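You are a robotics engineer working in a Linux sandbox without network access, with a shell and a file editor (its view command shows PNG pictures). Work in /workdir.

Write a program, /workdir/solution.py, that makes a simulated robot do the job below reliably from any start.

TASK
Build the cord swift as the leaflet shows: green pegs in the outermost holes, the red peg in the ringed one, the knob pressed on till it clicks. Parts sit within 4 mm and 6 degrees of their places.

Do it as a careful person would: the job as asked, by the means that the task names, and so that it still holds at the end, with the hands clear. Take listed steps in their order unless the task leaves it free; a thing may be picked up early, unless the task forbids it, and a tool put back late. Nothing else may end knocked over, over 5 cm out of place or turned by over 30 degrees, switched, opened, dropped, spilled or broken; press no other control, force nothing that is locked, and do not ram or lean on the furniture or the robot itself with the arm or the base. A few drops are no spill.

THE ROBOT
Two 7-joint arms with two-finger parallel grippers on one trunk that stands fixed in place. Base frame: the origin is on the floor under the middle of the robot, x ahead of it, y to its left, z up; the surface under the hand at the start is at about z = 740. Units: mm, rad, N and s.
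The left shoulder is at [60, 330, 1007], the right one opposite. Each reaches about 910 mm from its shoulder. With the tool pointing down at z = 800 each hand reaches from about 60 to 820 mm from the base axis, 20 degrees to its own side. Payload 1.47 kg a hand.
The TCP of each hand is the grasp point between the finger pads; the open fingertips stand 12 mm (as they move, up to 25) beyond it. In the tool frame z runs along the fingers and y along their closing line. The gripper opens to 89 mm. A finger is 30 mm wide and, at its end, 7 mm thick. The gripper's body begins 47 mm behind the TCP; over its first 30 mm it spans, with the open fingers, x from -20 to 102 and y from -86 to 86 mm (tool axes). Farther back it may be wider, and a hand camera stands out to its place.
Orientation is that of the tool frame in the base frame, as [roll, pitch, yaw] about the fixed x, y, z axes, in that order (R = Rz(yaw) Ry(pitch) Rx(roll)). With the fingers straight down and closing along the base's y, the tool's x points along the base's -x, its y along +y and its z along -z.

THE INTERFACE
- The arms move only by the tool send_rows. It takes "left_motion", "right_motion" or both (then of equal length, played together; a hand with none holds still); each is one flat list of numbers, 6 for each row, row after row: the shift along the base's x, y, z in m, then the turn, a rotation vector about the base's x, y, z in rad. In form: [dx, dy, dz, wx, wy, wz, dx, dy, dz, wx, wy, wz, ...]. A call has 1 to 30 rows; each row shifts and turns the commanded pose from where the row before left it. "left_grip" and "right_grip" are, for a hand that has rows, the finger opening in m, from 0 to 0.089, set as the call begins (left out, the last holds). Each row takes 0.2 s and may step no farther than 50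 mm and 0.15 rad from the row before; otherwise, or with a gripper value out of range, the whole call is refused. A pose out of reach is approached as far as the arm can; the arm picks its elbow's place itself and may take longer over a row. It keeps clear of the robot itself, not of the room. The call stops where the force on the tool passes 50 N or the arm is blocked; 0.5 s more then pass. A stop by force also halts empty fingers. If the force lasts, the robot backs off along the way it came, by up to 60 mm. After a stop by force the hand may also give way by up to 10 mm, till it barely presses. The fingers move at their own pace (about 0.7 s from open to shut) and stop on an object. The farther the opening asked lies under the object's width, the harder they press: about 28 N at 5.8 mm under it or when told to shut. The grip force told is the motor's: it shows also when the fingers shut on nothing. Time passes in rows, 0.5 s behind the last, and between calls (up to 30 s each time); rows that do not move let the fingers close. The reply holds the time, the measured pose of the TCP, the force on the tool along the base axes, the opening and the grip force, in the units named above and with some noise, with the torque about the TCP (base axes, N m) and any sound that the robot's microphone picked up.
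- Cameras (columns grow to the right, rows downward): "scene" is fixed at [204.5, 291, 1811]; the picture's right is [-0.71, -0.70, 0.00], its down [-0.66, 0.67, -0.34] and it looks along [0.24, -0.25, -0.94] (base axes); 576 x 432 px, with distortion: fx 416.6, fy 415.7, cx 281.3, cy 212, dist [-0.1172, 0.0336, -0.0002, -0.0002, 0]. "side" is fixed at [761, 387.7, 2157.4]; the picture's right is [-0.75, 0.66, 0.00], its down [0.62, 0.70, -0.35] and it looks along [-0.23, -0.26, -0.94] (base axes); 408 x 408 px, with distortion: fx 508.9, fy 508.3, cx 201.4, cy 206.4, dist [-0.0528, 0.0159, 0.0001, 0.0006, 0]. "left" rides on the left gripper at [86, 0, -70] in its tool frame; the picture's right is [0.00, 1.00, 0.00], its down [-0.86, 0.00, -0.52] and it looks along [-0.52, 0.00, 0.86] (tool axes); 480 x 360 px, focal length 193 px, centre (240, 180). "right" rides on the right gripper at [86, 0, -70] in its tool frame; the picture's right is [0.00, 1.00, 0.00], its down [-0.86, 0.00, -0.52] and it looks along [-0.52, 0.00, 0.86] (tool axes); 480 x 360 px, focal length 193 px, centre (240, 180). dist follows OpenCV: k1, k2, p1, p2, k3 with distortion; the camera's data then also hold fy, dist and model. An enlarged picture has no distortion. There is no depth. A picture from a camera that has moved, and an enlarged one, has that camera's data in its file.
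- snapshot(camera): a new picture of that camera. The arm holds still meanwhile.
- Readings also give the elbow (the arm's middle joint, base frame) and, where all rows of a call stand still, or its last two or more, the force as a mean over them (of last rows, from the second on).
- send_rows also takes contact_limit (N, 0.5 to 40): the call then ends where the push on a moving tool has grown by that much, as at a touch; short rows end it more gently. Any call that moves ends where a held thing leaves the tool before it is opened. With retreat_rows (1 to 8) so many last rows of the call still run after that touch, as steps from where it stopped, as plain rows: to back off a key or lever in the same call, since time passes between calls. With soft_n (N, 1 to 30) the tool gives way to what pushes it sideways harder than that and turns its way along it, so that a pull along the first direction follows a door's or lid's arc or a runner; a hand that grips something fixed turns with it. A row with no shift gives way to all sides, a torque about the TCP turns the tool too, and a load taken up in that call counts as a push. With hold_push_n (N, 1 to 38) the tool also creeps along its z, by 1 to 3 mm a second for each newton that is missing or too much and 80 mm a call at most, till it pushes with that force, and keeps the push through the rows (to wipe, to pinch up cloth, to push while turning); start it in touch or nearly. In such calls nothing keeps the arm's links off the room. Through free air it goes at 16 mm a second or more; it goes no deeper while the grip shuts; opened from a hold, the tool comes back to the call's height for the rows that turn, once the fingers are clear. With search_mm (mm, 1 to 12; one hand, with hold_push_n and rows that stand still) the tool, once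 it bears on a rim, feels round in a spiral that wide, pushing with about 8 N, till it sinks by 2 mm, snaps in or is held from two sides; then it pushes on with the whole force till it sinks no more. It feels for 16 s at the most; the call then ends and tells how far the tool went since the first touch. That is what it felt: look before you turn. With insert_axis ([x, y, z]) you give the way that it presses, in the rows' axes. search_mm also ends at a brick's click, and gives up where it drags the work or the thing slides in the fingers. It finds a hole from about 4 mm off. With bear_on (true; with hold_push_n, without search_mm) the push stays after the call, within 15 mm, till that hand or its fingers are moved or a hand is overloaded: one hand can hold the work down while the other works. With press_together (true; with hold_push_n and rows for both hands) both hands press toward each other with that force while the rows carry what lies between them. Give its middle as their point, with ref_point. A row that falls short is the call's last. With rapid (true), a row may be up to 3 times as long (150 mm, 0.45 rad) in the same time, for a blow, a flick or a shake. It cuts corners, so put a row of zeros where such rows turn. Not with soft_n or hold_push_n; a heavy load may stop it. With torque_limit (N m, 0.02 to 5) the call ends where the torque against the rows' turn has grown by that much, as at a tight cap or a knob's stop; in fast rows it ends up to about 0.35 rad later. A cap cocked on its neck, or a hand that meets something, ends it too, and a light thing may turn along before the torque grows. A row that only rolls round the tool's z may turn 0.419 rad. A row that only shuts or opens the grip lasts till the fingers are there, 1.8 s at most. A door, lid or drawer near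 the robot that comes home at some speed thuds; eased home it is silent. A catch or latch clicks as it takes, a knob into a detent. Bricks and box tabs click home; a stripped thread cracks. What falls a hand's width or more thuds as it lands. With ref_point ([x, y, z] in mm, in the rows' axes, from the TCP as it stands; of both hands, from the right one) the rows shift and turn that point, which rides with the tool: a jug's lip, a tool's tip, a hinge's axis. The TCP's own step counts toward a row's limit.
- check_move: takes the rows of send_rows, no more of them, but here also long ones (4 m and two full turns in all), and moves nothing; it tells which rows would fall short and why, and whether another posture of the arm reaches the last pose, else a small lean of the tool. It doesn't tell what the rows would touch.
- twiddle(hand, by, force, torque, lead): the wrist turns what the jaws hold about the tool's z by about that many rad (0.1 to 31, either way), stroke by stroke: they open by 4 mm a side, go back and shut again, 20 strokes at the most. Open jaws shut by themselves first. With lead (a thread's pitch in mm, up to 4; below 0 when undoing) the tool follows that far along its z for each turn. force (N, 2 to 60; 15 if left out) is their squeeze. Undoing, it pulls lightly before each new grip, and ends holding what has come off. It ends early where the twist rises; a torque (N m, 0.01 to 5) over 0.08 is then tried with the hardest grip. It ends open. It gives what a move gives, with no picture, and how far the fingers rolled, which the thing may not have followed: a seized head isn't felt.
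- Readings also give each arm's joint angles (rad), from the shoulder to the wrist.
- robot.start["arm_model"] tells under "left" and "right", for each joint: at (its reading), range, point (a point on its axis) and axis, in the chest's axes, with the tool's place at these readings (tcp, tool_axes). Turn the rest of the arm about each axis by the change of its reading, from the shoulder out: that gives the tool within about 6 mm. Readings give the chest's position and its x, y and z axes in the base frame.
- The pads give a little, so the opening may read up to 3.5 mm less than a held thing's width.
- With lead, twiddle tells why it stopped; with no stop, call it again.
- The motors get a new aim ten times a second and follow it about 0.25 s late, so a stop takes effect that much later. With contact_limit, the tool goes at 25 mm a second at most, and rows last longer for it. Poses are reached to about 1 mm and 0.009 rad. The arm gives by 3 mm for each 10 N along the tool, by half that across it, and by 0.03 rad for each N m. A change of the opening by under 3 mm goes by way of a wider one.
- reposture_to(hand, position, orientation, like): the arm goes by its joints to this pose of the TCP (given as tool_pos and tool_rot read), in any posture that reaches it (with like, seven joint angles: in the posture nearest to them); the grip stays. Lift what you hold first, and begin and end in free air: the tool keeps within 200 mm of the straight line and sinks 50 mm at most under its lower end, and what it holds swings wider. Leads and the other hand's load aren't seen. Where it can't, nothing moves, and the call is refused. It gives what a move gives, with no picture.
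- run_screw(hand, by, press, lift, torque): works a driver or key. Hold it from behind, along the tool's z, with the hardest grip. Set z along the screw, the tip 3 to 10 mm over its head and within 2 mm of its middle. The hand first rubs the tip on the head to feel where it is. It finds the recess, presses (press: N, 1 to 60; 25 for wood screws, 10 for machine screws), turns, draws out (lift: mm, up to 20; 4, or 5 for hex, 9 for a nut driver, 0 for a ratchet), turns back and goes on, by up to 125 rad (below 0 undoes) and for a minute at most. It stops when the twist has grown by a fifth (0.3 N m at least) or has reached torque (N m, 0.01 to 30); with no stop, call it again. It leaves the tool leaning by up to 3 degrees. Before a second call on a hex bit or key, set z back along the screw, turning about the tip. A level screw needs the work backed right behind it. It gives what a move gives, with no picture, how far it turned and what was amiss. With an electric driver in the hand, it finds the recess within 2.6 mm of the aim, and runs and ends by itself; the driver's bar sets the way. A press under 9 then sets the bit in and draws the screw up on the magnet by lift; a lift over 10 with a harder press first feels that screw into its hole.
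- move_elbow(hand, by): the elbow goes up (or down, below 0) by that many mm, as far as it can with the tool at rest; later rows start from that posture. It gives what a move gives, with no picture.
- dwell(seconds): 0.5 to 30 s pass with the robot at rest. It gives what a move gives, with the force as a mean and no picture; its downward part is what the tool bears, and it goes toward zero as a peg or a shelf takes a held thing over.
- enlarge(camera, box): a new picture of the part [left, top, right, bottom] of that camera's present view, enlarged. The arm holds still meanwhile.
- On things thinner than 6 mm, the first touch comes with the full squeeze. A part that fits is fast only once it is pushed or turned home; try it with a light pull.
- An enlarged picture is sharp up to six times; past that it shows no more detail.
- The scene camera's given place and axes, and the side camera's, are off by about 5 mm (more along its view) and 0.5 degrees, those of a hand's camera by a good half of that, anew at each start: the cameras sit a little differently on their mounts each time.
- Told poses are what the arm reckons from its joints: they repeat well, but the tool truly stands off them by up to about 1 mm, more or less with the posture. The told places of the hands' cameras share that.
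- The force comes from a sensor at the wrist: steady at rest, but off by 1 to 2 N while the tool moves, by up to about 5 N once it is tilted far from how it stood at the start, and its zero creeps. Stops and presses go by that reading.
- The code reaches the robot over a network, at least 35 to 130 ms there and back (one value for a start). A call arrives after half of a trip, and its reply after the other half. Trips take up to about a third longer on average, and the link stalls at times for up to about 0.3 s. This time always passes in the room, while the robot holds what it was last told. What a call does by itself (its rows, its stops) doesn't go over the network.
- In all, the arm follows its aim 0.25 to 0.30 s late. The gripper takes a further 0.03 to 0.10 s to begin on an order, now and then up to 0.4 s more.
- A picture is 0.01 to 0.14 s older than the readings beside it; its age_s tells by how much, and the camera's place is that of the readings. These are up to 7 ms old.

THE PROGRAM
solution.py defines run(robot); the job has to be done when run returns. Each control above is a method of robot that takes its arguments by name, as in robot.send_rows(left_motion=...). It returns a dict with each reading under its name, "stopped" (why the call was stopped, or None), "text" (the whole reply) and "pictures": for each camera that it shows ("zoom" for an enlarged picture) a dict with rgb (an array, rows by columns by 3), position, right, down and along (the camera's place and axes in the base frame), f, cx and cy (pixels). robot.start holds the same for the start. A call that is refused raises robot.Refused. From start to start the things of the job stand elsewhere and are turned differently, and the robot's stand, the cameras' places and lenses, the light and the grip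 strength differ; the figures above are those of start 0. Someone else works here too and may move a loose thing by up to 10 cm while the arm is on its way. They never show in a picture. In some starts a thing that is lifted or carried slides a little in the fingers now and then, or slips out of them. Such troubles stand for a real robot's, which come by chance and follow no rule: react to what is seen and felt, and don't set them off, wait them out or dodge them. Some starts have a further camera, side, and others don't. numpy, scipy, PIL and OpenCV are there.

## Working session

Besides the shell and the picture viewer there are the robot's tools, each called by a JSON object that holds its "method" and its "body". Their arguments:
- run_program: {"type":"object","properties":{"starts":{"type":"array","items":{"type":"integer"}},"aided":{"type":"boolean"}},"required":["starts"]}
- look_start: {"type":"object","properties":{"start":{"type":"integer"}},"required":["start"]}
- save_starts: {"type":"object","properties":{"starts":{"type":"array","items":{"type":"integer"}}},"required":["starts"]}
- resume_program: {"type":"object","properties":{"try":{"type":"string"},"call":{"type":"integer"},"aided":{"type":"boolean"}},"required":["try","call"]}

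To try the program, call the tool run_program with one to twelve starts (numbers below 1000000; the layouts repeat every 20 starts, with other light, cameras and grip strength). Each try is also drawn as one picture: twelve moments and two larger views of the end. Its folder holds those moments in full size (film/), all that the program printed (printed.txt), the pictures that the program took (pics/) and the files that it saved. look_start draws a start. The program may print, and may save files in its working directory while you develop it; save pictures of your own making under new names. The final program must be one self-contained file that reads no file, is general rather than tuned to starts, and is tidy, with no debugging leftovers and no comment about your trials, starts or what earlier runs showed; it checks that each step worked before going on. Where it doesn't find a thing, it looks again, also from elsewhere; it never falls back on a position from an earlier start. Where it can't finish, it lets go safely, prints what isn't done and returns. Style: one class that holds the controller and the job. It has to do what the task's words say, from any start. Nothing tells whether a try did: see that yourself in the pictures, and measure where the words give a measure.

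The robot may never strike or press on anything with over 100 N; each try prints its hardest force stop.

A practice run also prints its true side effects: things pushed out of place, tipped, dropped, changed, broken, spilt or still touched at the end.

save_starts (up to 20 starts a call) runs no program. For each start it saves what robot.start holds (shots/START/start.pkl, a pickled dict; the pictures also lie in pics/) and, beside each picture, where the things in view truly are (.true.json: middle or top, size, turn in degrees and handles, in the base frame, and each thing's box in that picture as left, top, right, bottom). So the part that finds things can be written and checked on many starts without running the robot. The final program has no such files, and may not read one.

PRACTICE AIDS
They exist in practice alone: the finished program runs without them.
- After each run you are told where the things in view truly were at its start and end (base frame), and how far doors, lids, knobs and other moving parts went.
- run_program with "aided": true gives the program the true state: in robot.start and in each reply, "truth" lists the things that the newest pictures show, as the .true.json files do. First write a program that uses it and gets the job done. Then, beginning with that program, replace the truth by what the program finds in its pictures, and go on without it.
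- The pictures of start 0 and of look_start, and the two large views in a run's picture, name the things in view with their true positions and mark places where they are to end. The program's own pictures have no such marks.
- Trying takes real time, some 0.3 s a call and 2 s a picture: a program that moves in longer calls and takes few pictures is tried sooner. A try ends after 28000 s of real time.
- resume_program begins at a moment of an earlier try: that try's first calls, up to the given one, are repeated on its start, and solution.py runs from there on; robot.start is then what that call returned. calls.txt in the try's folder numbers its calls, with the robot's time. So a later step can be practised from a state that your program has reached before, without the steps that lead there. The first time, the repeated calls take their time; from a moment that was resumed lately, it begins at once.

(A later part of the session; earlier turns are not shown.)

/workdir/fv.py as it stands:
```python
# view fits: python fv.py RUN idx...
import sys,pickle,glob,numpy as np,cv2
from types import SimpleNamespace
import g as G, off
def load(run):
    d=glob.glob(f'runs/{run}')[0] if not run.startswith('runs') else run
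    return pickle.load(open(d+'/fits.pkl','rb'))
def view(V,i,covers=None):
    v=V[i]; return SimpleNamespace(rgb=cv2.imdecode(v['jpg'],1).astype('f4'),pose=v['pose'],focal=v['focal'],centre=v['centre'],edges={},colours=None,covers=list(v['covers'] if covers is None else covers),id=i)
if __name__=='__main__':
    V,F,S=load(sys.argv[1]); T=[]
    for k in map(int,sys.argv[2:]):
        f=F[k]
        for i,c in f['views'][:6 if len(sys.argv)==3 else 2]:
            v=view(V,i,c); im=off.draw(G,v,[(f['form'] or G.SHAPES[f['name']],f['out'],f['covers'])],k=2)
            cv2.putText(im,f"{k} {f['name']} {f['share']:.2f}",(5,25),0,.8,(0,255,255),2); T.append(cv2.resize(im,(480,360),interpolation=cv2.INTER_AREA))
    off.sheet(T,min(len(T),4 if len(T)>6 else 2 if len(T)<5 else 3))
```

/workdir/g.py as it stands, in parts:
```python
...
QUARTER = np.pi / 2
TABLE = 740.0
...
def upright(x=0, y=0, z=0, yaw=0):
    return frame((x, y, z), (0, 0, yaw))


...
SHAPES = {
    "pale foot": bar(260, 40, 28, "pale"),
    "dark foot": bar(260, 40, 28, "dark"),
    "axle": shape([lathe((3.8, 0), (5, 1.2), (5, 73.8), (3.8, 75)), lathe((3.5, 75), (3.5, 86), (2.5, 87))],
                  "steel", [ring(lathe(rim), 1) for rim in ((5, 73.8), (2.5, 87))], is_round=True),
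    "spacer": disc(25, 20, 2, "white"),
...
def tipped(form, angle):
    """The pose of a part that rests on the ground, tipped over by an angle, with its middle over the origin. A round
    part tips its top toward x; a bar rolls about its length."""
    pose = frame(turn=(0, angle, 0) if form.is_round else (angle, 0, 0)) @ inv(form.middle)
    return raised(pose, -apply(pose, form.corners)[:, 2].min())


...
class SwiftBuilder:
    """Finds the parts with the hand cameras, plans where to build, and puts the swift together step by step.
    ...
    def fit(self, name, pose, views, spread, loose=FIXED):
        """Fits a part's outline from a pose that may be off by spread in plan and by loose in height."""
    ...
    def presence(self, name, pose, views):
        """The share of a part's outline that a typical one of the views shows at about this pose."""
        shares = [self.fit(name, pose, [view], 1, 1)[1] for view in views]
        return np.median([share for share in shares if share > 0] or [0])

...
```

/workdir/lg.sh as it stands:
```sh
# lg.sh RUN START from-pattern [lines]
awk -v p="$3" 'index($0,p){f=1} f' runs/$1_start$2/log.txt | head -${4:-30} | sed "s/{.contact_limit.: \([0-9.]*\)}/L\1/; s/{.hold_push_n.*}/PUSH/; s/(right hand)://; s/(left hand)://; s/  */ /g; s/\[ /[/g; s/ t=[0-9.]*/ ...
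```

```bash
cd /workdir && grep -A22 "EXC" runs/027_start317/log.txt | tail -12 | cut -c1-150; grep -B8 EXC runs/027_start317/log.txt | cut -c1-170; echo; grep -B4 -A16 EXC runs/027_start314/log.txt | cut -c1-170; sh lg.sh 027 318 "WIND pale arm" 12 170
```

```text
    self.reposture(hand, tool_pose(PARK[hand]), PARKED_JOINTS)
    ~~~~~~~~~~~~~~^^^^^^^^^^^^^^^^^^^^^^^^^^^^^^^^^^^^^^^^^^^^
  File "solution.py", line 868, in reposture
    self.state = self.robot.reposture_to(hand=hand, position=pose[:3, 3].tolist(), orientation=orientation,
                 ~~~~~~~~~~~~~~~~~~~~~~~^^^^^^^^^^^^^^^^^^^^^^^^^^^^^^^^^^^^^^^^^^^^^^^^^^^^^^^^^^^^^^^^^^^
                                         like=[float(angle) for angle in joints])
                                         ^^^^^^^^^^^^^^^^^^^^^^^^^^^^^^^^^^^^^^^^
  File "solution.py", line 1568, in call
    r=getattr(s.r,name)(**k); s.n+=1
           ~~~~~~~~~~~~^^
    fit#20 pale foot q=0.86 d=[-0.   0.  -1.3] r=[ 0.  0. -0.] mid=[615.8  90.4 795. ] yaw=89.8 lean=50
    fit#21 pale foot q=0.86 d=[-0.   0.  -4.4] r=[ 0.   0.1 -0. ] mid=[615.9  90.4 795. ] yaw=89.8 lean=50
    fit#22 pale foot q=0.84 d=[-0.1  0.  -8.8] r=[ 0.   0.2 -0. ] mid=[615.9  90.5 795. ] yaw=89.9 lean=50
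    fit#23 pale foot q=0.74 d=[ -0.9   0.  -13.3] r=[-0.   0.2 -0. ] mid=[615.9  89.7 795. ] yaw=89.9 lean=50
   #48 t=99.5 r p=[592.5  50.1 794. ] F=[ 0.1  0.2 -2.2] w=39.9 {'contact_limit': 3.5} e=[ 0.32  0.23 -0.44]  
   #51 t=102.7 r p=[592.6  50.3 783.2] F=[ 0.6  0.1 -0.6] w=39.9 {'contact_limit': 3.5} e=[0.42 0.43 3.76] STOP row 2  
    truth pale swift foot [599.0, 90.0, 760.0] -90.0 90 [740.0, 780.0]
WOUND pale foot 16 1 [-0.76  0.    0.64] [615.   90.  764.3]
EXC Traceback (most recent call last):

    truth yellow ball knob [761.0, -382.0, 753.0] -52.0 133 [731.0, 775.0]
  FOUND knob [ 761.2  -379.13  755.96] [-0.48 -0.51 -0.71] 135
RIGHTING knob 135
TAKE knob #546 t=917.5 r p=[ 370.3 -315.3 1220.6] F=[ 0.9 -0.3  0.1] w=88.7 cost 13.4 tilt 0.02 yaw 0.63 open 45.0 at [-13.  -3.  -2.]
EXC Traceback (most recent call last):
  File "solution.py", line 1679, in run
    try: wind(n,angles); right(n)
                         ~~~~~^^^
  File "solution.py", line 1652, in right
    log('RIGHTING',n,round(np.degrees(tipping(SHAPES[n],B.pose[n])))); B.put_aside(n)
                                                                       ~~~~~~~~~~~^^^
  File "solution.py", line 1425, in put_aside
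    self.shift(name, spot)
    ~~~~~~~~~~^^^^^^^^^^^^
  File "solution.py", line 1399, in shift
    if self.grab(name, grasp):
       ~~~~~~~~~^^^^^^^^^^^^^
  File "solution.py", line 1607, in grab
    r=super().grab(n,g)
  File "solution.py", line 1284, in grab
    self.travel(hand, raised(goal, max(HOVER, (900 - goal[2, 3]) * standing)), grasp.opening)
WIND pale arm 0.87
TAKE pale arm #37 l p=[369.9 315. 1219.9] F=[-0.3 0.1 -0.3] w88.7 cost 14.7 tilt -0.00 yaw 0.05 open 38.0 at [-40. 0. 36.]
 truth pale swift arm [643.0, 452.0, 750.0] -177.0 0 [740.0, 760.0]
 fit#18 pale arm q=0.78 d=[-0.1 -1.7 0. ] r=[0. 0. -0.2] mid=[643.7 452. 750. ] yaw=2.4 lean=0
 #44 l p=[603. 450.9 776.2] F=[0.5 -0.3 0. ] w31.9 e=[-0.7 0.7 0.1] 
LEAVE pale arm #44 ()
 truth pale swift arm [614.0, 488.0, 789.0] 180.0 50 [768.0, 809.0]
 fit#19 pale arm q=0.90 d=[-0.7 0.5 -0.2] r=[-0.1 0.3 -0.1] mid=[614.7 488.4 788.3] yaw=-0.3 lean=50
 fit#20 pale arm q=0.88 d=[-0.2 0.1 -0.7] r=[-0. 0.4 -0.1] mid=[614.5 488.6 788.1] yaw=-0.6 lean=50
 fit#21 pale arm q=0.88 d=[-0.3 0.1 -3.7] r=[-0. 0.6 -0.1] mid=[614.5 488.7 788. ] yaw=-0.7 lean=50
 fit#22 pale arm q=0.88 d=[-0.5 0.1 -8.1] r=[-0. 0.7 -0.1] mid=[614.4 488.8 787.9] yaw=-0.7 lean=50
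 #49 l p=[574.9 469.5 787.9] F=[0. -0.3 -1.6] w31.9 L3.5 e=[-0.11 0.06 0.04] 
```

```bash
cd /workdir && cat > q14.py <<'E'
import fv,sys,glob,numpy as np,g as G,time
from g import *
for run in sys.argv[1:]:
  for d in sorted(glob.glob('runs/'+run+'*')):
    V,F,S=fv.load(d); last=None
    for k,s in enumerate(S):
        n=s['tag']
        if 'foot' not in n and 'arm' not in n: continue
        cl=[i for i in range(s['view'],min(len(V),s['view']+16)) if V[i]['focal']>200][:8]
        tr=[t for i in cl for t in V[i]['truth'] or [] if t['name']==n.replace(' ',' swift ')]
        if not tr or tr[0]['tilt']==last or tr[0]['tilt']%90: continue
        last=tr[0]['tilt']; c=np.array(tr[0]['centre'],float); close=[fv.view(V,i) for i in cl]; form=SHAPES[n]
        b=SwiftBuilder(SimpleNamespace(start={})); b.table=s['table']; b.pose={m:p for m,p in s['pose'].items() if m!=n}
        o=f'{d[5:]} {n} true {last}:'
        for r in range(4):
            p,sh=b.fit(n,upright(*c[:2],TABLE,np.radians(tr[0]['yaw']))@tipped(form,r*QUARTER),close,2); o+=f'  {r*90}: {sh:.2f} {b.presence(n,p,close):.2f}'
        print(o,flush=True)
E
python q14.py 027 025 024 023
```

```text
027_start314 dark foot true 90:  0: 0.33 0.56  90: 0.59 0.99  180: 0.36 0.50  270: 0.40 0.87
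027_start314 dark foot true 180:  0: 0.59 0.87  90: 0.39 0.70  180: 0.60 0.94  270: 0.47 0.67
027_start315 dark foot true 0:  0: 0.86 0.93  90: 0.41 0.72  180: 0.74 0.80  270: 0.53 0.68
027_start316 dark foot true 0:  0: 0.85 0.97  90: 0.53 0.67  180: 0.72 0.83  270: 0.34 0.64
027_start317 pale foot true 90:  0: 0.24 0.49  90: 0.59 0.96  180: 0.21 0.46  270: 0.48 0.87
027_start318 pale arm true 0:  0: 0.83 0.88  90: 0.71 0.79  180: 0.85 0.89  270: 0.53 0.62
027_start319 dark arm true 0:  0: 0.55 0.79  90: 0.49 0.74  180: 0.51 0.86  270: 0.45 0.56
025_start302 pale foot true 0:  0: 0.50 0.83  90: 0.26 0.57  180: 0.54 0.71  270: 0.50 0.62
025_start303 dark foot true 0:  0: 0.59 0.95  90: 0.37 0.70  180: 0.50 0.82  270: 0.36 0.76
025_start306 pale arm true 90:  0: 0.23 0.42  90: 0.41 0.73  180: 0.27 0.62  270: 0.51 0.92
025_start307 pale arm true 0:  0: 0.54 0.87  90: 0.47 0.76  180: 0.55 0.88  270: 0.44 0.61
023_start185 pale foot true 0:  0: 0.75 0.92  90: 0.50 0.64  180: 0.71 0.86  270: 0.38 0.67
023_start187 dark foot true 0:  0: 0.77 0.94  90: 0.41 0.68  180: 0.62 0.82  270: 0.37 0.71
```

```bash
cd /workdir && grep -A30 "EXC" runs/027_start317/log.txt | grep -i refus | cut -c1-400; sed -n 50,62p runs/027_start317/calls.txt | cut -c1-260; grep -n "grip" runs/027_start318/calls.txt | sed -n 18,34p | cut -c1-200
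```

```text
Refused: it found no way there; nothing moved
50 101.5 s send_rows
51 102.7 s send_rows
52 104.3 s send_rows
53 106.9 s send_rows
54 108.5 s send_rows
55 110.2 s send_rows
56 112.0 s send_rows
57 114.8 s reposture_to
58 116.2 s send_rows
59 116.3 s snapshot
60 118.7 s send_rows
61 118.8 s snapshot
62 121.1 s send_rows
```

```bash
cd /workdir && ls && wc -l part*.py && cat mk.sh && cat part3.py
```

```text
cal1.py
cal2.py
cal3.py
col.py
dbg.py
dev.py
e1.py
e2.py
e3.py
ed.py
ex.py
fake.py
fix9.pkl
fv.py
g.py
geo.py
ik.py
lay.py
lg.sh
m1.py
mk.sh
mot.py
off.py
old
part1.py
part2.py
part3.py
part4.py
pics
q1.py
q10.py
q11.py
q12.py
q13.py
q14.py
q2.py
q3.py
q4.py
q5.py
q6.py
q7.py
q8.py
q9.py
runs
shots
sl.py
sm.sh
solution.py
start0
survey_run.py
t1.py
t2.py
t3.py
t4.py
t5.py
t6.py
t7.py
t8.py
v
ws.py
x1.py
x2.py
  431 part1.py
  209 part2.py
  155 part3.py
  746 part4.py
 1541 total
cd /workdir; cat part1.py part2.py part3.py part4.py > g.py; cat g.py dev.py | sed "s/^#INJECT#/$1/" > solution.py


# ---------------------------------------------------------------- reach and clearance

def obstacle(faces, pose):
    """The planes round a thing in the base frame; it counts as solid down to the floor."""
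    planes = faces @ inv(pose)
    return np.delete(planes, np.argmin(planes[:, 2]), axis=0)


def clearances(points, obstacles):
    """For each set of points, its least distance from each obstacle."""
    if points.size > 500000:
        return np.concatenate([clearances(half, obstacles) for half in np.array_split(points, 2)])
    planes, points = np.float32(obstacles).transpose(1, 0, 2), np.float32(points)
    return reduce(np.maximum, (points @ plane[:, :3].T + plane[:, 3] for plane in planes)).min(-2)


def crowding(points, obstacles):
    """For each set of points, a cost for coming near the obstacles; infinite where it may touch one."""
    gaps = clearances(points + (0, 0, 3), obstacles)
    return np.where(gaps < 1.5, np.inf, np.maximum(25 - gaps, 0) ** 2 / 150 + np.maximum(4 - gaps, 0) ** 2).sum(-1)


def strain(hand, poses, leeway=0):
    """How awkward tool poses are for an arm with its elbow up; infinite where it can't take them, or where they come
    too near the other, parked arm. With leeway, the limits are a little wider."""
    def unit(v):
        return v / norm(v, axis=-1, keepdims=True)

    def dot(a, b):
        return (a * b).sum(-1, keepdims=True)

    axis = poses[..., :3, 2]
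    flange = poses[..., :3, 3] - 247 * axis - SHOULDER[hand]
    forearm = outward = unit(flange * (1, 1, 0))
    for _ in range(3):
        offset = unit(forearm - dot(forearm, axis) * axis)
        wrist = flange - 76 * offset
        reach = norm(wrist, axis=-1, keepdims=True)
        corner = np.arccos(np.clip((reach**2 + 351**2 - 298**2) / (2 * 351 * reach), -1, 1))
        slope = np.arcsin(wrist[..., 2:] / reach) - corner - 0.22
        forearm = unit(wrist * (1, 1, 0)) * np.cos(slope) + np.sin(slope) * (0, 0, 1)
    bend = np.arccos(dot(forearm, axis))
    twist = np.abs(np.arctan2(dot(offset, poses[..., :3, 1]), dot(offset, poses[..., :3, 0])))
    beside = np.array([flange, flange + 100 * axis]) + SHOULDER[hand] - PARK[hand] * (1, -1, 1)
    apart = np.hypot(np.maximum(beside[..., :1] - 60, 0), np.maximum(beside[..., 1:2] * SIDE[hand], 0)).min(0)
    cost = (np.maximum(np.abs(reach - 395) - 195, 0) / 30) ** 2 + (np.maximum(0.7 - bend, 0) / 0.3) ** 2 + twist**2 / 4
    possible = ((np.abs(reach - 395) < 245 + 5 * leeway) & (bend > 0.28 - 0.08 * leeway) & (twist < 2.2 + 0.6 * leeway)
                & (dot(offset, outward) > 0.2 - 0.2 * leeway) & (apart > 150 - 15 * leeway))
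    return np.where(possible, cost + (np.maximum(220 - apart, 0) / 40) ** 2, np.inf)[..., 0]


@cache
def hand_skin(width):
    """Points all over the gripper, its camera and the wrist, in the tool frame."""
    beside = [box((76, 106), (-14, 14), (-100, -68)), box((-58, -27), (-18, 18), (-122, -85))]
    wrist = box_skin(box((-48, 48), (-52, 52), (-330, -110)), 30)
    return np.vstack([*map(box_skin, gripper_solids(width) + beside), wrist])


def pinch(x, height, tilt, width):
    """The tool pose that grips a part of that width at x, with the fingers' lowest point at a height."""
    back = 13 * np.clip(tilt / 0.6, -1, 1)
    drop = (13 - abs(back)) * abs(np.sin(tilt)) + 3.4 * (1 - np.cos(tilt))
    return tool_pose((x, 0, height + drop), 0, tilt) @ frame((back, 0, -finger_tip(width)))


def grasps_standing(name, size):
    """Tool poses on an upright part, each with its cost."""
    length, width, height = size
    if SHAPES[name].is_round:
        offsets = {0: 0, -7: 5} if width > 20 else {0: 0}
    else:
        offsets = {x: (x / 35) ** 2 + 1.5 * (x > 0) for x in np.outer((0, 20, 44, 56, 70, 90, 110, 140), (1, -1)).flat
                   if abs(x) <= length / 2 - 15}
    return [(pinch(x, STEPS[name].fingers + up, tilt, width), offsets[x] + max(3 * tilt, -8 * tilt) + up / 4)
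            for x, tilt, up in product(offsets, (-0.3, 0, 0.15, 0.3, 0.45, 0.6, 0.8), (0, 12) if height > 50 else (0,))]


def grasps_lying(name, size):
    """Tool poses on a part that is tipped over, in the level frame under it, each with its cost. All but the rods are
    held by the very fingertips, so that they can be turned close to the table."""
    length, width, height = size
    tilts = (-0.5, -0.25, 0, 0.3, 0.55, 0.8, 1.05)
    if name in IN_BLOCK:
        offsets = np.linspace(8 - length / 2, length / 2 - 8, 2 * int(length / 28) + 1)
        return [(pinch(x, level, tilt, width), 1 + abs(tilt) + (x / 35) ** 2 + (level > 0))
                for x, tilt, level in product(offsets, tilts, (-8, 0.5))]
    if SHAPES[name].is_round:
        return [(tool_pose((0, 0, width / 2), 0, tilt) @ frame((x, 0, 6 - finger_tip(width))), abs(tilt) + x / 3)
                for x, tilt in product((0, 6), (-0.6, *tilts))]
    return [(pinch(x, height - 9, tilt, width), (x / 35) ** 2 + 5 * tilt)
            for x, tilt in product((-70, -40, 40, 70), (0, 0.3))]


@cache
def grasps(name, angle):
    """Tool poses on a part that is tipped by an angle, by kind of grasp and by turn that leaves the part looking the
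    same; the kinds' costs; and the part's width between the fingers."""
    form = SHAPES[name]
    rest = tipped(form, angle)
    size = np.ptp(apply(rest, form.corners), axis=0).round()
    kinds = grasps_standing(name, size) if angle == 0 else [
        (inv(rest) @ upright(yaw=end) @ pose, cost) for pose, cost in grasps_lying(name, size) for end in (0, np.pi)]
    turns = np.array([upright(yaw=yaw) for yaw in np.arange(0, 2 * np.pi, np.pi / 12 if form.is_round else np.pi)])
    poses, costs = zip(*kinds)
    return turns @ np.array(poses)[:, None], np.array(costs), size[1]


def grasp_costs(tools, opening, obstacles, failures, slant=0.0):
    """For each hand, what these tool poses cost. The fingers have to close level, or at a slant, and the camera has to
    stay high; poses near one at which the hand has failed cost more."""
    costs = np.array([np.maximum(strain(hand, tools), strain(hand, raised(tools, 1.5 * HOVER))) for hand in SIDE])
    roll = np.abs(np.abs(tools[..., 2, 1]) - slant)
    lookout = tools[..., 2, :3] @ CAMERA
    costs += np.where((roll < 0.35) & (lookout > -15), 30 * roll**2 + (np.minimum(lookout - 40, 0) / 25) ** 2, np.inf)
    for hand, pose in failures:
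        costs[list(SIDE).index(hand)] += 8 * np.exp(-(((tools - pose) * (1, 1, 1, 0.015)) ** 2).sum((-1, -2)))
    usable = np.isfinite(costs).any(0)
    if usable.any():
        near = obstacles[clearances(tools[usable][:, :3, 3] * (1, 1, 0), obstacles) < 330]
        costs[:, usable] += np.concatenate([crowding(apply(some, hand_skin(opening)), near)
                                            for some in np.array_split(tools[usable], usable.sum() // 50 + 1)])
    return costs


def line(hand, start, end, step=35.0, twist=0.0):
    """Tool poses along a straight line, turning the way round that keeps the wrist off its stops."""
    first = bearing(hand, start) + twist + wrap(tool_yaw(start) - bearing(hand, start) - twist)
    last = bearing(hand, end) + wrap(tool_yaw(end) - bearing(hand, end))
    slant = upright(yaw=-first) @ start
    swing = rotation_between(slant, upright(yaw=-last) @ end)
    slant[:3, 3] = 0
    count = int(max(norm((end - start)[:3, 3]) / step, np.hypot(last - first, norm(swing)) / 0.12)) + 1
    return [upright(*(start + (end - start) * t)[:3, 3], first + (last - first) * t) @ frame(turn=swing * t) @ slant
            for t in np.arange(1, count + 1) / count]


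def spots(table, spacing, turns):
    """Upright poses all over the table."""
    xs, ys = (np.arange(-size / 2 + 30, size / 2 - 30, spacing) for size in table.size)
    grid = np.array(list(product(xs, ys, turns)))
    return table.pose @ frame(grid * (1, 1, 0), grid * (0, 0, 1))


def plan(name, poses):
    """Points round a thing, let down to the floor so that only distances to the sides count."""
    return apply(poses, SHAPES[name].rim) * (1, 1, 0) + (0, 0, TABLE - 60)


def before(name, poses):
    """Those of the poses whose parts go on before this one."""
    earlier = list(STEPS)[:list(STEPS).index(name)]
    return {part: pose for part, pose in poses.items() if part in earlier}
```

```bash
cd /workdir && sed -n 1,420p part4.py
```

```text
# ---------------------------------------------------------------- the controller and the job

class SwiftBuilder:
    """Finds the parts with the hand cameras, plans where to build, and puts the swift together step by step.
    A step that goes wrong raises RuntimeError; the table is then surveyed again and the step tried anew."""

    def __init__(self, robot):
        self.robot = robot
        self.state = robot.start
        self.mount = {}  # how each hand's camera sits off its told pose
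        self.table = None
        self.site = None  # where the pale foot is to lie
        self.pose = {}
        self.built = []
        self.handled = set()  # parts that may lie anyhow after a mishap
        self.held = None
        self.clicked = False  # whether the knob has snapped on
        self.aim = None  # the hand at work and the pose that it is bound for
        self.failures = []
        self.tries = Counter()

    # ------------------------------------------------------------ moving

    def tool(self, hand):
        pose = frame(self.state[f"{hand}_tool_pos"])
        pose[:3, :3] = Rotation.from_euler("xyz", self.state[f"{hand}_tool_rot"]).as_matrix()
        return pose

    def width(self, hand):
        return self.state[f"{hand}_width"]

    def send(self, hand, path, grip=None, **options):
        """Plays tool poses from where the tool stands; tells whether it got to the last one."""
        if grip is not None:
            options[f"{hand}_grip"] = grip / 1000
        poses = [self.tool(hand), *path]
        rows = [np.r_[(b - a)[:3, 3] / 1000, rotation_between(a, b)] for a, b in zip(poses, path)]
        for first in range(0, len(rows), 30):
            chunk = rows[first:first + 30]
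            self.state = self.robot.send_rows(**{f"{hand}_motion": np.ravel(chunk).tolist()}, **options)
            self.listen()
            if self.held and self.width(self.held.hand) < self.held.width - 5:
                name, self.held = self.held.name, None
                raise RuntimeError(f"the {name} has slipped out of the fingers")
            if self.state["stopped"] or norm((self.tool(hand) - poses[first + len(chunk)])[:3, 3]) > 8:
                return False
        return True

    def listen(self):
        """Notes whether the knob has snapped on or popped off."""
        heard = "".join(row for row in self.state["text"].splitlines() if row.startswith("heard"))
        if "pop" in heard:
            self.clicked = False
            self.built = [name for name in self.built if name != "knob"]
        elif "snap" in heard:
            self.clicked = True

    def move(self, hand, goal, step=35.0, grip=None):
        """Moves straight through free air."""
        for _ in range(3):
            twist = SIDE[hand] * self.state[f"{hand}_joint angles"][6]
            if self.send(hand, line(hand, self.tool(hand), goal, step, twist), grip):
                return
            if "force" in (self.state["stopped"] or "") or norm(self.state[f"{hand}_ft_force"]) > 15:
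                break
        raise RuntimeError(f"the {hand} arm did not get where it was sent")

    def reposture(self, hand, pose, joints):
        """Goes by the joints to a pose, in the posture nearest to the given one."""
        orientation = Rotation.from_matrix(pose[:3, :3]).as_euler("xyz").tolist()
        self.state = self.robot.reposture_to(hand=hand, position=pose[:3, 3].tolist(), orientation=orientation,
                                             like=[float(angle) for angle in joints])
        if norm((self.tool(hand) - pose)[:3, 3]) > 15:
            raise RuntimeError(f"the {hand} arm did not get into its posture")

    def mind_elbow(self, hand):
        """Takes the twist out of the upper arm, which would swing the elbow out toward the wall."""
        joints, pose = self.state[f"{hand}_joint angles"], self.tool(hand)
        if abs(joints[2]) > 0.3:
            turn = -SIDE[hand] * bearing(hand, pose @ frame((0, 0, -247)))
            self.reposture(hand, pose, [turn, joints[1], 0, *joints[3:]])

    def feel(self, hand, goal, limit, step=4.0):
        """Moves slowly till the tool meets a force; returns how far it stands over the goal."""
        self.send(hand, line(hand, self.tool(hand), goal, step), contact_limit=limit)
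        return (self.tool(hand) - goal)[2, 3]

    def wiggle(self, hand, radius, **options):
        """Rubs round in a small circle, so that a part that bears on an edge finds its way in."""
        circle = lathe((radius, 0), corners=8)
        self.send(hand, [frame(shift) @ self.tool(hand) for shift in (*circle, circle[0], (0, 0, 0))], **options)

    def upthrust(self, hand):
        self.send(hand, [self.tool(hand)] * 3)
        return self.state[f"{hand}_ft_force"][2]

    def grip(self, hand, width):
        self.send(hand, [self.tool(hand)] * 4, width)

    def travel(self, hand, goal, grip=None):
        """Goes to a pose by the lowest way on which the hand and its load keep well clear of everything."""
        self.aim = hand, goal
        other, = set(SIDE) - {hand}
        if norm(self.tool(other)[:3, 3] - PARK[other]) > 30:
            self.park(other)
        start = self.tool(hand)
        points = hand_skin(round(max(self.width(hand), grip or 0)))
        if self.held:
            points = np.vstack([points, apply(self.held.pose, SHAPES[self.held.name].skin)])
        obstacles = self.obstacles(self.pose)
        routes = []
        for height in np.arange(min(start[2, 3], goal[2, 3]), 1100, 25):
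            a, b = (raised(pose, max(height - pose[2, 3], 0)) for pose in (start, goal))
            hub = [frame((480, 120 * SIDE[hand], max(a[2, 3], b[2, 3])) - pose[:3, 3]) @ pose for pose in (a, b)]
            for stops in ([a, b], [a, *hub, b]):
                path = np.array([a] + [pose for ends in zip(stops, stops[1:]) for pose in line(hand, *ends, 25)])
                if np.isfinite(strain(hand, path, 1)).all():
                    routes.append((crowding(apply(path, points), obstacles).sum() + height / 100 + len(stops), stops))
        cost, stops = min(routes, key=lambda route: route[0], default=(np.inf, []))
        if not np.isfinite(cost):
            raise RuntimeError(f"there is no clear way for the {hand} hand")
        if not np.allclose(start, stops[0]):
            self.move(hand, stops[0], 20)
        for last, stop in zip(stops, [*stops[1:], goal]):
            if not np.allclose(last, stop):
                self.mind_elbow(hand)
                self.move(hand, stop, grip=grip)

    def park(self, hand):
        """Takes a hand up in front of its shoulder, out of the other's way."""
        pose = self.tool(hand)
        if pose[2, 3] < 950:
            self.send(hand, line(hand, pose, raised(pose, 960 - pose[2, 3]), 20))
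        if norm(pose[:3, 3] - PARK[hand]) > 5:
            self.reposture(hand, tool_pose(PARK[hand]), PARKED_JOINTS)

    def unfold(self, hand):
        """Brings an arm from its start to a posture with the camera outward and the elbow over the shoulder."""
        pose, side = self.tool(hand), SIDE[hand]
        if abs(pose[1, 3]) > 350:
            turn = bearing(hand, pose)
            back = frame((-40 * np.cos(turn), -40 * np.sin(turn), 0)) @ pose
            ahead = upright(yaw=-turn) @ pose
            ahead[:3, 3] = 370, 315 * side, 1110
            for stop in (back, raised(back, 1110 - back[2, 3]), ahead):
                self.move(hand, stop)
        else:
            self.move(hand, raised(pose, 1080 - pose[2, 3]))
        if hand == "left":
            self.mind_elbow(hand)
        self.move(hand, tool_pose((400, 280 * side, 1100)))
        self.move(hand, tool_pose((550, 280 * side, 1100)))
        self.reposture(hand, tool_pose((585, 290 * side, 1100)), [0.08, 0.18, 0, 1.44, 0, 1.52, 0.07])

    # ------------------------------------------------------------ seeing

    def look(self, hand, part=None):
        """A view from a hand's camera, or from an enlarged part of it."""
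        if part is None:
            picture = self.robot.snapshot(camera=hand)["pictures"][hand]
        else:
            picture = self.robot.enlarge(camera=hand, box=part)["pictures"]["zoom"]
        pose = frame(picture["position"])
        pose[:3, :3] = Rotation.from_matrix(np.c_[picture["right"], picture["down"], picture["along"]]).as_matrix()
        return SimpleNamespace(rgb=np.float32(picture["rgb"]), pose=pose @ self.mount.get(hand, np.eye(4)),
                               focal=picture["f"], centre=np.array([picture["cx"], picture["cy"]]) - 0.5,
                               colours=None, covers=[(self.tool(hand), gripper_solids(self.width(hand)))])

    def look_closely(self, hand, points):
        """A plain view, and an enlarged one of what lies round some points."""
        plain = self.look(hand)
        pixels, depth = project(plain, points)
        reach = 18 * plain.focal / depth[:, None]
        low, high = (pixels - reach).min(0), (pixels + reach).max(0)
        half = np.clip(((high - low) / (8, 6)).max(), 14, 40) * np.array([4, 3])
        middle = np.clip((low + high) / 2, half, plain.rgb.shape[1::-1] - half)
        return [plain, self.look(hand, [round(edge) for edge in (*middle - half, *middle + half)])]

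    def calibrate(self, hand):
        """Finds how a camera really sits on its mount, from where it sees the open fingers."""
        for x, y, tilt in ((560, 270, 0.5), (600, 150, 0.5), (560, 100, 0.75)):
            self.move(hand, tool_pose((x, y * SIDE[hand], 1080), 0, tilt), grip=OPEN)
            self.grip(hand, OPEN)
            views = [self.look(hand, part) for part in ([80, 190, 200, 280], [280, 190, 400, 280])]
            tool = seen = self.tool(hand)
            for view in views:
                view.covers = [(tool, [box((-20, 20), (36 * s, 64 * s), (-60, -20)) for s in (1, -1)])]
            basis = tool @ frame(CAMERA, (0, -0.8, 0)) @ frame((0, 0, 100))
            for sigma in ((4, 4, 6, FIXED, FIXED, FIXED), (1, 1, 1, 0.005, 0.005, 0.005)):
                seen, share = fit_outline(open_fingers(), seen, basis, sigma, views, [])
            if share > 0.7:
                self.mount[hand] = inv(views[0].pose) @ tool @ inv(seen) @ views[0].pose
                return
        raise RuntimeError(f"the {hand} camera could not be calibrated")

    def tour(self, points=None):
        """Views of the table from both hands, enlarged round some points if there are any. After each failure they
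        are taken from a little elsewhere."""
        aside = 45 * (len(self.failures) % 3)
        views = []
        for hand, side in SIDE.items():
            for x, y, tilt in ((420 + aside, 300, 0.1), (590, 285 - aside, 0.55), (620, 40 + aside, 0.65), (520, 50, 0.2)):
                self.move(hand, tool_pose((x, y * side, 1090), 0, tilt), grip=OPEN)
                views.append(self.look(hand) if points is None else self.look_closely(hand, points)[1])
            self.park(hand)
        return views

    def covers(self, without=()):
        return [(pose, SHAPES[name].solids) for name, pose in self.pose.items()
                if name not in without and name != "leaflet"]

    def fit(self, name, pose, views, spread, loose=FIXED):
        """Fits a part's outline from a pose that may be off by spread in plan and by loose in height."""
        form = SHAPES[name]
        base = stance(form, pose)
        x, y, z = np.ptp(apply(inv(base) @ pose, form.corners), axis=0) / 2
        sigma = spread, spread, loose, loose / max(y, z), loose / max(x, z), spread / max(x, y)
        if name == "knob":
            turn = spread / 20 if tipping(form, pose) else FIXED
            base, sigma = base @ upright(z=z), (spread, spread, loose, FIXED, turn, turn)
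        return fit_outline(form, pose, base, sigma, views, self.covers([name]))

    def presence(self, name, pose, views):
        """The share of a part's outline that a typical one of the views shows at about this pose."""
        shares = [self.fit(name, pose, [view], 1, 1)[1] for view in views]
        return np.median([share for share in shares if share > 0] or [0])

    def track(self, support, views, spread=4.0, turn=0.03):
        """Fits the feet or the arms anew as one cross; the rest moves along. Returns the outline's share found."""
        cross = [name for name in self.built if name.split()[-1] == support.split()[-1]]
        was = self.pose[support]
        local = {name: inv(was) @ self.pose[name] for name in cross}
        form = shape([apply(local[name], solid) for name in cross for solid in SHAPES[name].solids],
                     lines=[ring(apply(local[name], edge.corners), 1) for name in cross
                            for edge in SHAPES[name].lines if edge.facing > 0 and edge.window is None])
        riders = [name for name in self.built if list(STEPS).index(name) >= list(STEPS).index(cross[0])]
        pose, share = fit_outline(form, was, was, (spread, spread, FIXED, FIXED, FIXED, turn), views,
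                                  self.covers(cross))
        for name in self.built if share > 0.35 else ():
            self.pose[name] = (pose @ inv(was) if name in riders else frame((pose - was)[:3, 3])) @ self.pose[name]
        return share

    # ------------------------------------------------------------ surveying

    def survey(self):
        """Looks over the whole table, checks what is built, and finds everything else."""
        views = self.tour()
        if len(self.built) < 2:
            self.built, self.site = [], None
        for name, spread, turn in (("pale foot", 8, 0.06), ("pale arm", 3, 0.25)):
            if name in self.built:
                self.track(name, views, spread, turn)
        self.built = [name for name in self.built if name not in PEGS or self.still_on(name, views)]
        self.find_all(views)
        for name in self.to_do():
            if name in self.handled or name not in self.pose:
                self.search(name, views)

    def still_on(self, name, views):
        """Whether a peg is still where it was put; in doubt it takes a closer look."""
        pose = self.pose[name]
        return (self.presence(name, pose, views) > 0.6
                or self.presence(name, pose, self.tour(apply(pose, SHAPES[name].corners))) > 0.55)

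    def find_all(self, views):
        """Finds the table, the leaflet, the block and the parts that lie flat."""
        top = cv2.morphologyEx(np.uint8(from_above(views, "table", TABLE) > 0.5), cv2.MORPH_OPEN, np.ones((5, 5)))
        if self.table is None:
            _, labels, stats, _ = cv2.connectedComponentsWithStats(top)
            middle, size, angle = cv2.minAreaRect(np.float32(CELLS[labels == 1 + np.argmax(stats[1:, 4])]))
            quarters = round(angle / 90)
            self.table = SimpleNamespace(pose=upright(*middle, TABLE, np.radians(angle - 90 * quarters)),
                                         size=np.roll(size, quarters))
        unclaimed = footprint(self.table.pose, self.table.size, 0)
        was = self.pose
        self.pose = {name: pose for name, pose in was.items() if name in (*self.built, "leaflet")}
        strip = from_above(views, "white", TABLE + 4) * np.roll(top, 15, axis=0) * unclaimed
        (front, score), = patches(strip, (420, 15 * CELL), False, 1)
        if score > 0.3:
            self.pose["leaflet"] = front @ upright(yaw=-np.pi / 2 * np.sign(heading(front))) @ upright(74)
        for name in ("pale foot", "dark foot", "pale arm", "dark arm", "block", "spacer", "collar", "knob"):
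            for known, pose in self.pose.items():
                unclaimed &= ~footprint(pose, SHAPES[known].size, 3)
            if name not in self.built:
                self.find(name, views, unclaimed, was.get(name))
        if "dark arm" in self.pose and "dark arm" not in self.built:
            self.turn_toward("dark arm", views, "red", 80, 20)
        if "block" in self.pose:
            if "block" not in was:
                self.turn_toward("block", views, "green", -120, 90)
            elif self.pose["block"][:3, 0] @ was["block"][:3, 0] < 0:
                self.pose["block"] = self.pose["block"] @ upright(yaw=np.pi)
            for name, x in IN_BLOCK.items():
                self.pose.setdefault(name, self.pose["block"] @ upright(x, 0, 8))

    def find(self, name, views, unclaimed, last_seen):
        """Finds a thing that lies flat by its colour and size, then by its outline."""
        form = SHAPES[name]
        evidence = from_above(views, form.colour, TABLE + form.size[2] / 2) * unclaimed
        best = 0.16 if name in self.handled else 0.1
        for pose, score in patches(evidence, form.size, form.is_round, 2):
            if score > 0.3:
                pose, share = self.fit(name, pose, views, 3)
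                unmoved = name not in self.handled and last_seen is not None and norm((pose - last_seen)[:2, 3]) < 12
                score *= share**2 * (2 if unmoved else 1)
                if score > best:
                    best, self.pose[name] = score, pose

    def turn_toward(self, name, views, colour, x, height):
        """Turns a thing's frame end for end if the colour shows at -x rather than at x."""
        ends = [self.pose[name] @ upright(yaw=yaw) for yaw in (0, np.pi)]
        patch = box(np.arange(x - 12, x + 13, 3), np.arange(-12, 13, 3), (height,))
        self.pose[name] = max(ends, key=lambda pose: sum(
            sample(view, colours(view)[colour], apply(pose, patch)[None]).sum() for view in views))

    def search(self, name, views):
        """Finds a part that may lie anyhow: it follows up the likeliest leads in enlarged views."""
        form = SHAPES[name]
        guesses = [self.pose.pop(name)] if name in self.pose else []
        if STEPS[name].support in self.built and name != "knob":
            guesses.append(self.goals(self.site)[name])
        things = [(SHAPES[known], pose) for known, pose in self.pose.items()]
        if "dark arm" in self.pose:
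            things.append((RING, self.pose["dark arm"] @ upright(80, 0, 20)))
        hints = [(pose, self.fit(name, pose, views, 3, 3)[1] - 0.35) for pose in guesses]
        followed = []
        for _ in range(4):
            leads = [hunt(form, views, self.table, things + followed, spots(self.table, 15, [0])[:, :3, 3]), *hints]
            lead, score = max(leads, key=lambda lead: lead[1])
            if score < 0.08:
                return
            hints = [hint for hint in hints if hint[0] is not lead]
            followed.append((form, lead))
            middle, reach = (lead @ form.middle)[:3, 3], form.size.max() / 2 + 15
            close = self.tour(middle + box((-reach, reach), (-reach, reach), (0,)))
            found, _ = hunt(form, views + close, self.table, things + followed[:-1], np.array([[*middle[:2], TABLE]]))
            near = [pose for pose in guesses if norm((pose - lead)[:2, 3]) < reach]
            pose = self.fit_anyhow(name, lookalikes(name, found) + near, close)
            if name == "knob" and (tumbled := hole_up(pose, close)) is not None:
                pose = rested(form, self.fit(name, tumbled, close, 2)[0])
            if self.presence(name, pose, close) > 0.65:
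                self.pose[name] = pose
                if name == "dark arm":
                    self.turn_toward(name, close, "red", 80, 20)
                return

    def fit_anyhow(self, name, poses, views):
        """The best fit from any of the poses: the part lies flat on the table, or else another thing props it."""
        form, props = SHAPES[name], self.obstacles(self.pose)[1:]
        fits = []
        for pose in poses:
            fits.append(self.fit(name, rested(form, pose), views, 4))
            pose, share = self.fit(name, self.fit(name, pose, views, 3, 3)[0], views, 3, 3)
            fits.append(self.fit(name, rested(form, pose), views, 2))
            if clearances(apply(pose, form.skin), props).min() < 5:
                fits.append((levelled(form, pose) if tipping(form, pose) else pose, share - 0.05))
        return max(fits, key=lambda fit: fit[1] + 0.08 * fit[0][2, 2] ** 3)[0]

    # ------------------------------------------------------------ planning

    def obstacles(self, poses, without=None):
        """The table's top, the walls behind it and to its left, the counter to its right, and the things."""
        x, y = self.table.size / 2
        room = [box((-2000, 2000), (-2000, 2000), (-1, 0)), box((x + 20, 2000), (-2000, 2000), (0, 2000)),
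                box((-2000, 2000), (y + 3, 2000), (0, 2000)), box((-2000, 2000), (-2000, -y - 10), (0, 345))]
        return np.array([obstacle(box_faces(solid), self.table.pose) for solid in room]
                        + [obstacle(SHAPES[name].faces, pose) for name, pose in poses.items() if name != without])

    def goals(self, site):
        """Where every part is to be, going by the parts that are on already."""
        goals = {"site": site}
        for name, step in STEPS.items():
            goals[name] = self.pose[name] if name in self.built else goals[step.support] @ step.place
        del goals["site"]
        return goals

    def choose_grasp(self, name, scene, goal):
        """The best hand, opening and tool poses on the part for taking it from the scene and leaving it at the goal."""
        form, obstacles = SHAPES[name], self.obstacles(scene, without=name)
        poses, costs, width = grasps(name, tipping(form, scene[name]))
        slant = np.sin(ROLL) if not form.is_round and abs(np.sin(2 * lean(goal))) > 0.9 else 0
        best = None
        for slack, penalty in ((13, 0), (6, 4)):
            opening = width + slack
            taking = grasp_costs(scene[name] @ poses, opening, obstacles, self.failures)
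            leaving = np.full(taking.shape, np.inf)
            kinds = np.isfinite(taking).any((0, 2))
            leaving[:, kinds] = grasp_costs(goal @ poses[kinds], opening, obstacles, self.failures, slant)
            total = taking.min(2) + leaving.min(2) + costs + penalty
            i, kind = np.unravel_index(np.argmin(total), total.shape)
            if total[i, kind] < (best.cost if best else np.inf):
                best = SimpleNamespace(hand=list(SIDE)[i], width=width, opening=opening, cost=total[i, kind],
                                       take=poses[kind, taking[i, kind].argmin()],
                                       leave=poses[kind, leaving[i, kind].argmin()])
            if best and best.cost < 14:
                break
        return best

    def elbow_room(self, name, poses, goals):
        """How far a loose part at these poses lies from all that is built before its turn."""
        planes = [obstacle(SHAPES[part].faces, goal) for part, goal in before(name, goals).items()]
        return clearances(plan(name, poses), planes).min(-1) if planes else np.full(poses.shape[:-2], np.inf)

    def on_table(self, points):
        """How far inside the table's edges each set of points stays."""
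        return (self.table.size / 2 - np.abs(apply(inv(self.table.pose), points)[..., :2])).min((-1, -2))

    def loose(self):
        return [name for name in STEPS if name not in self.built and name not in IN_BLOCK and name in self.pose]

    def choose_site(self):
        """The place to build at which the fewest parts are in the way and every step is in easy reach."""
        foot = self.pose["pale foot"]
        sites = np.vstack([[upright(*foot[:2, 3], TABLE, heading(foot))],
                           spots(self.table, 20, np.arange(0, np.pi, np.pi / 12))])
        local = self.goals(upright())
        holes = apply(sites, np.array([local[name][:3, 3] for name in GREEN_PEGS]))
        spans = {hand: norm((sites[:, :3, 3] - SHOULDER[hand])[:, :2], axis=-1) for hand in SIDE}
```

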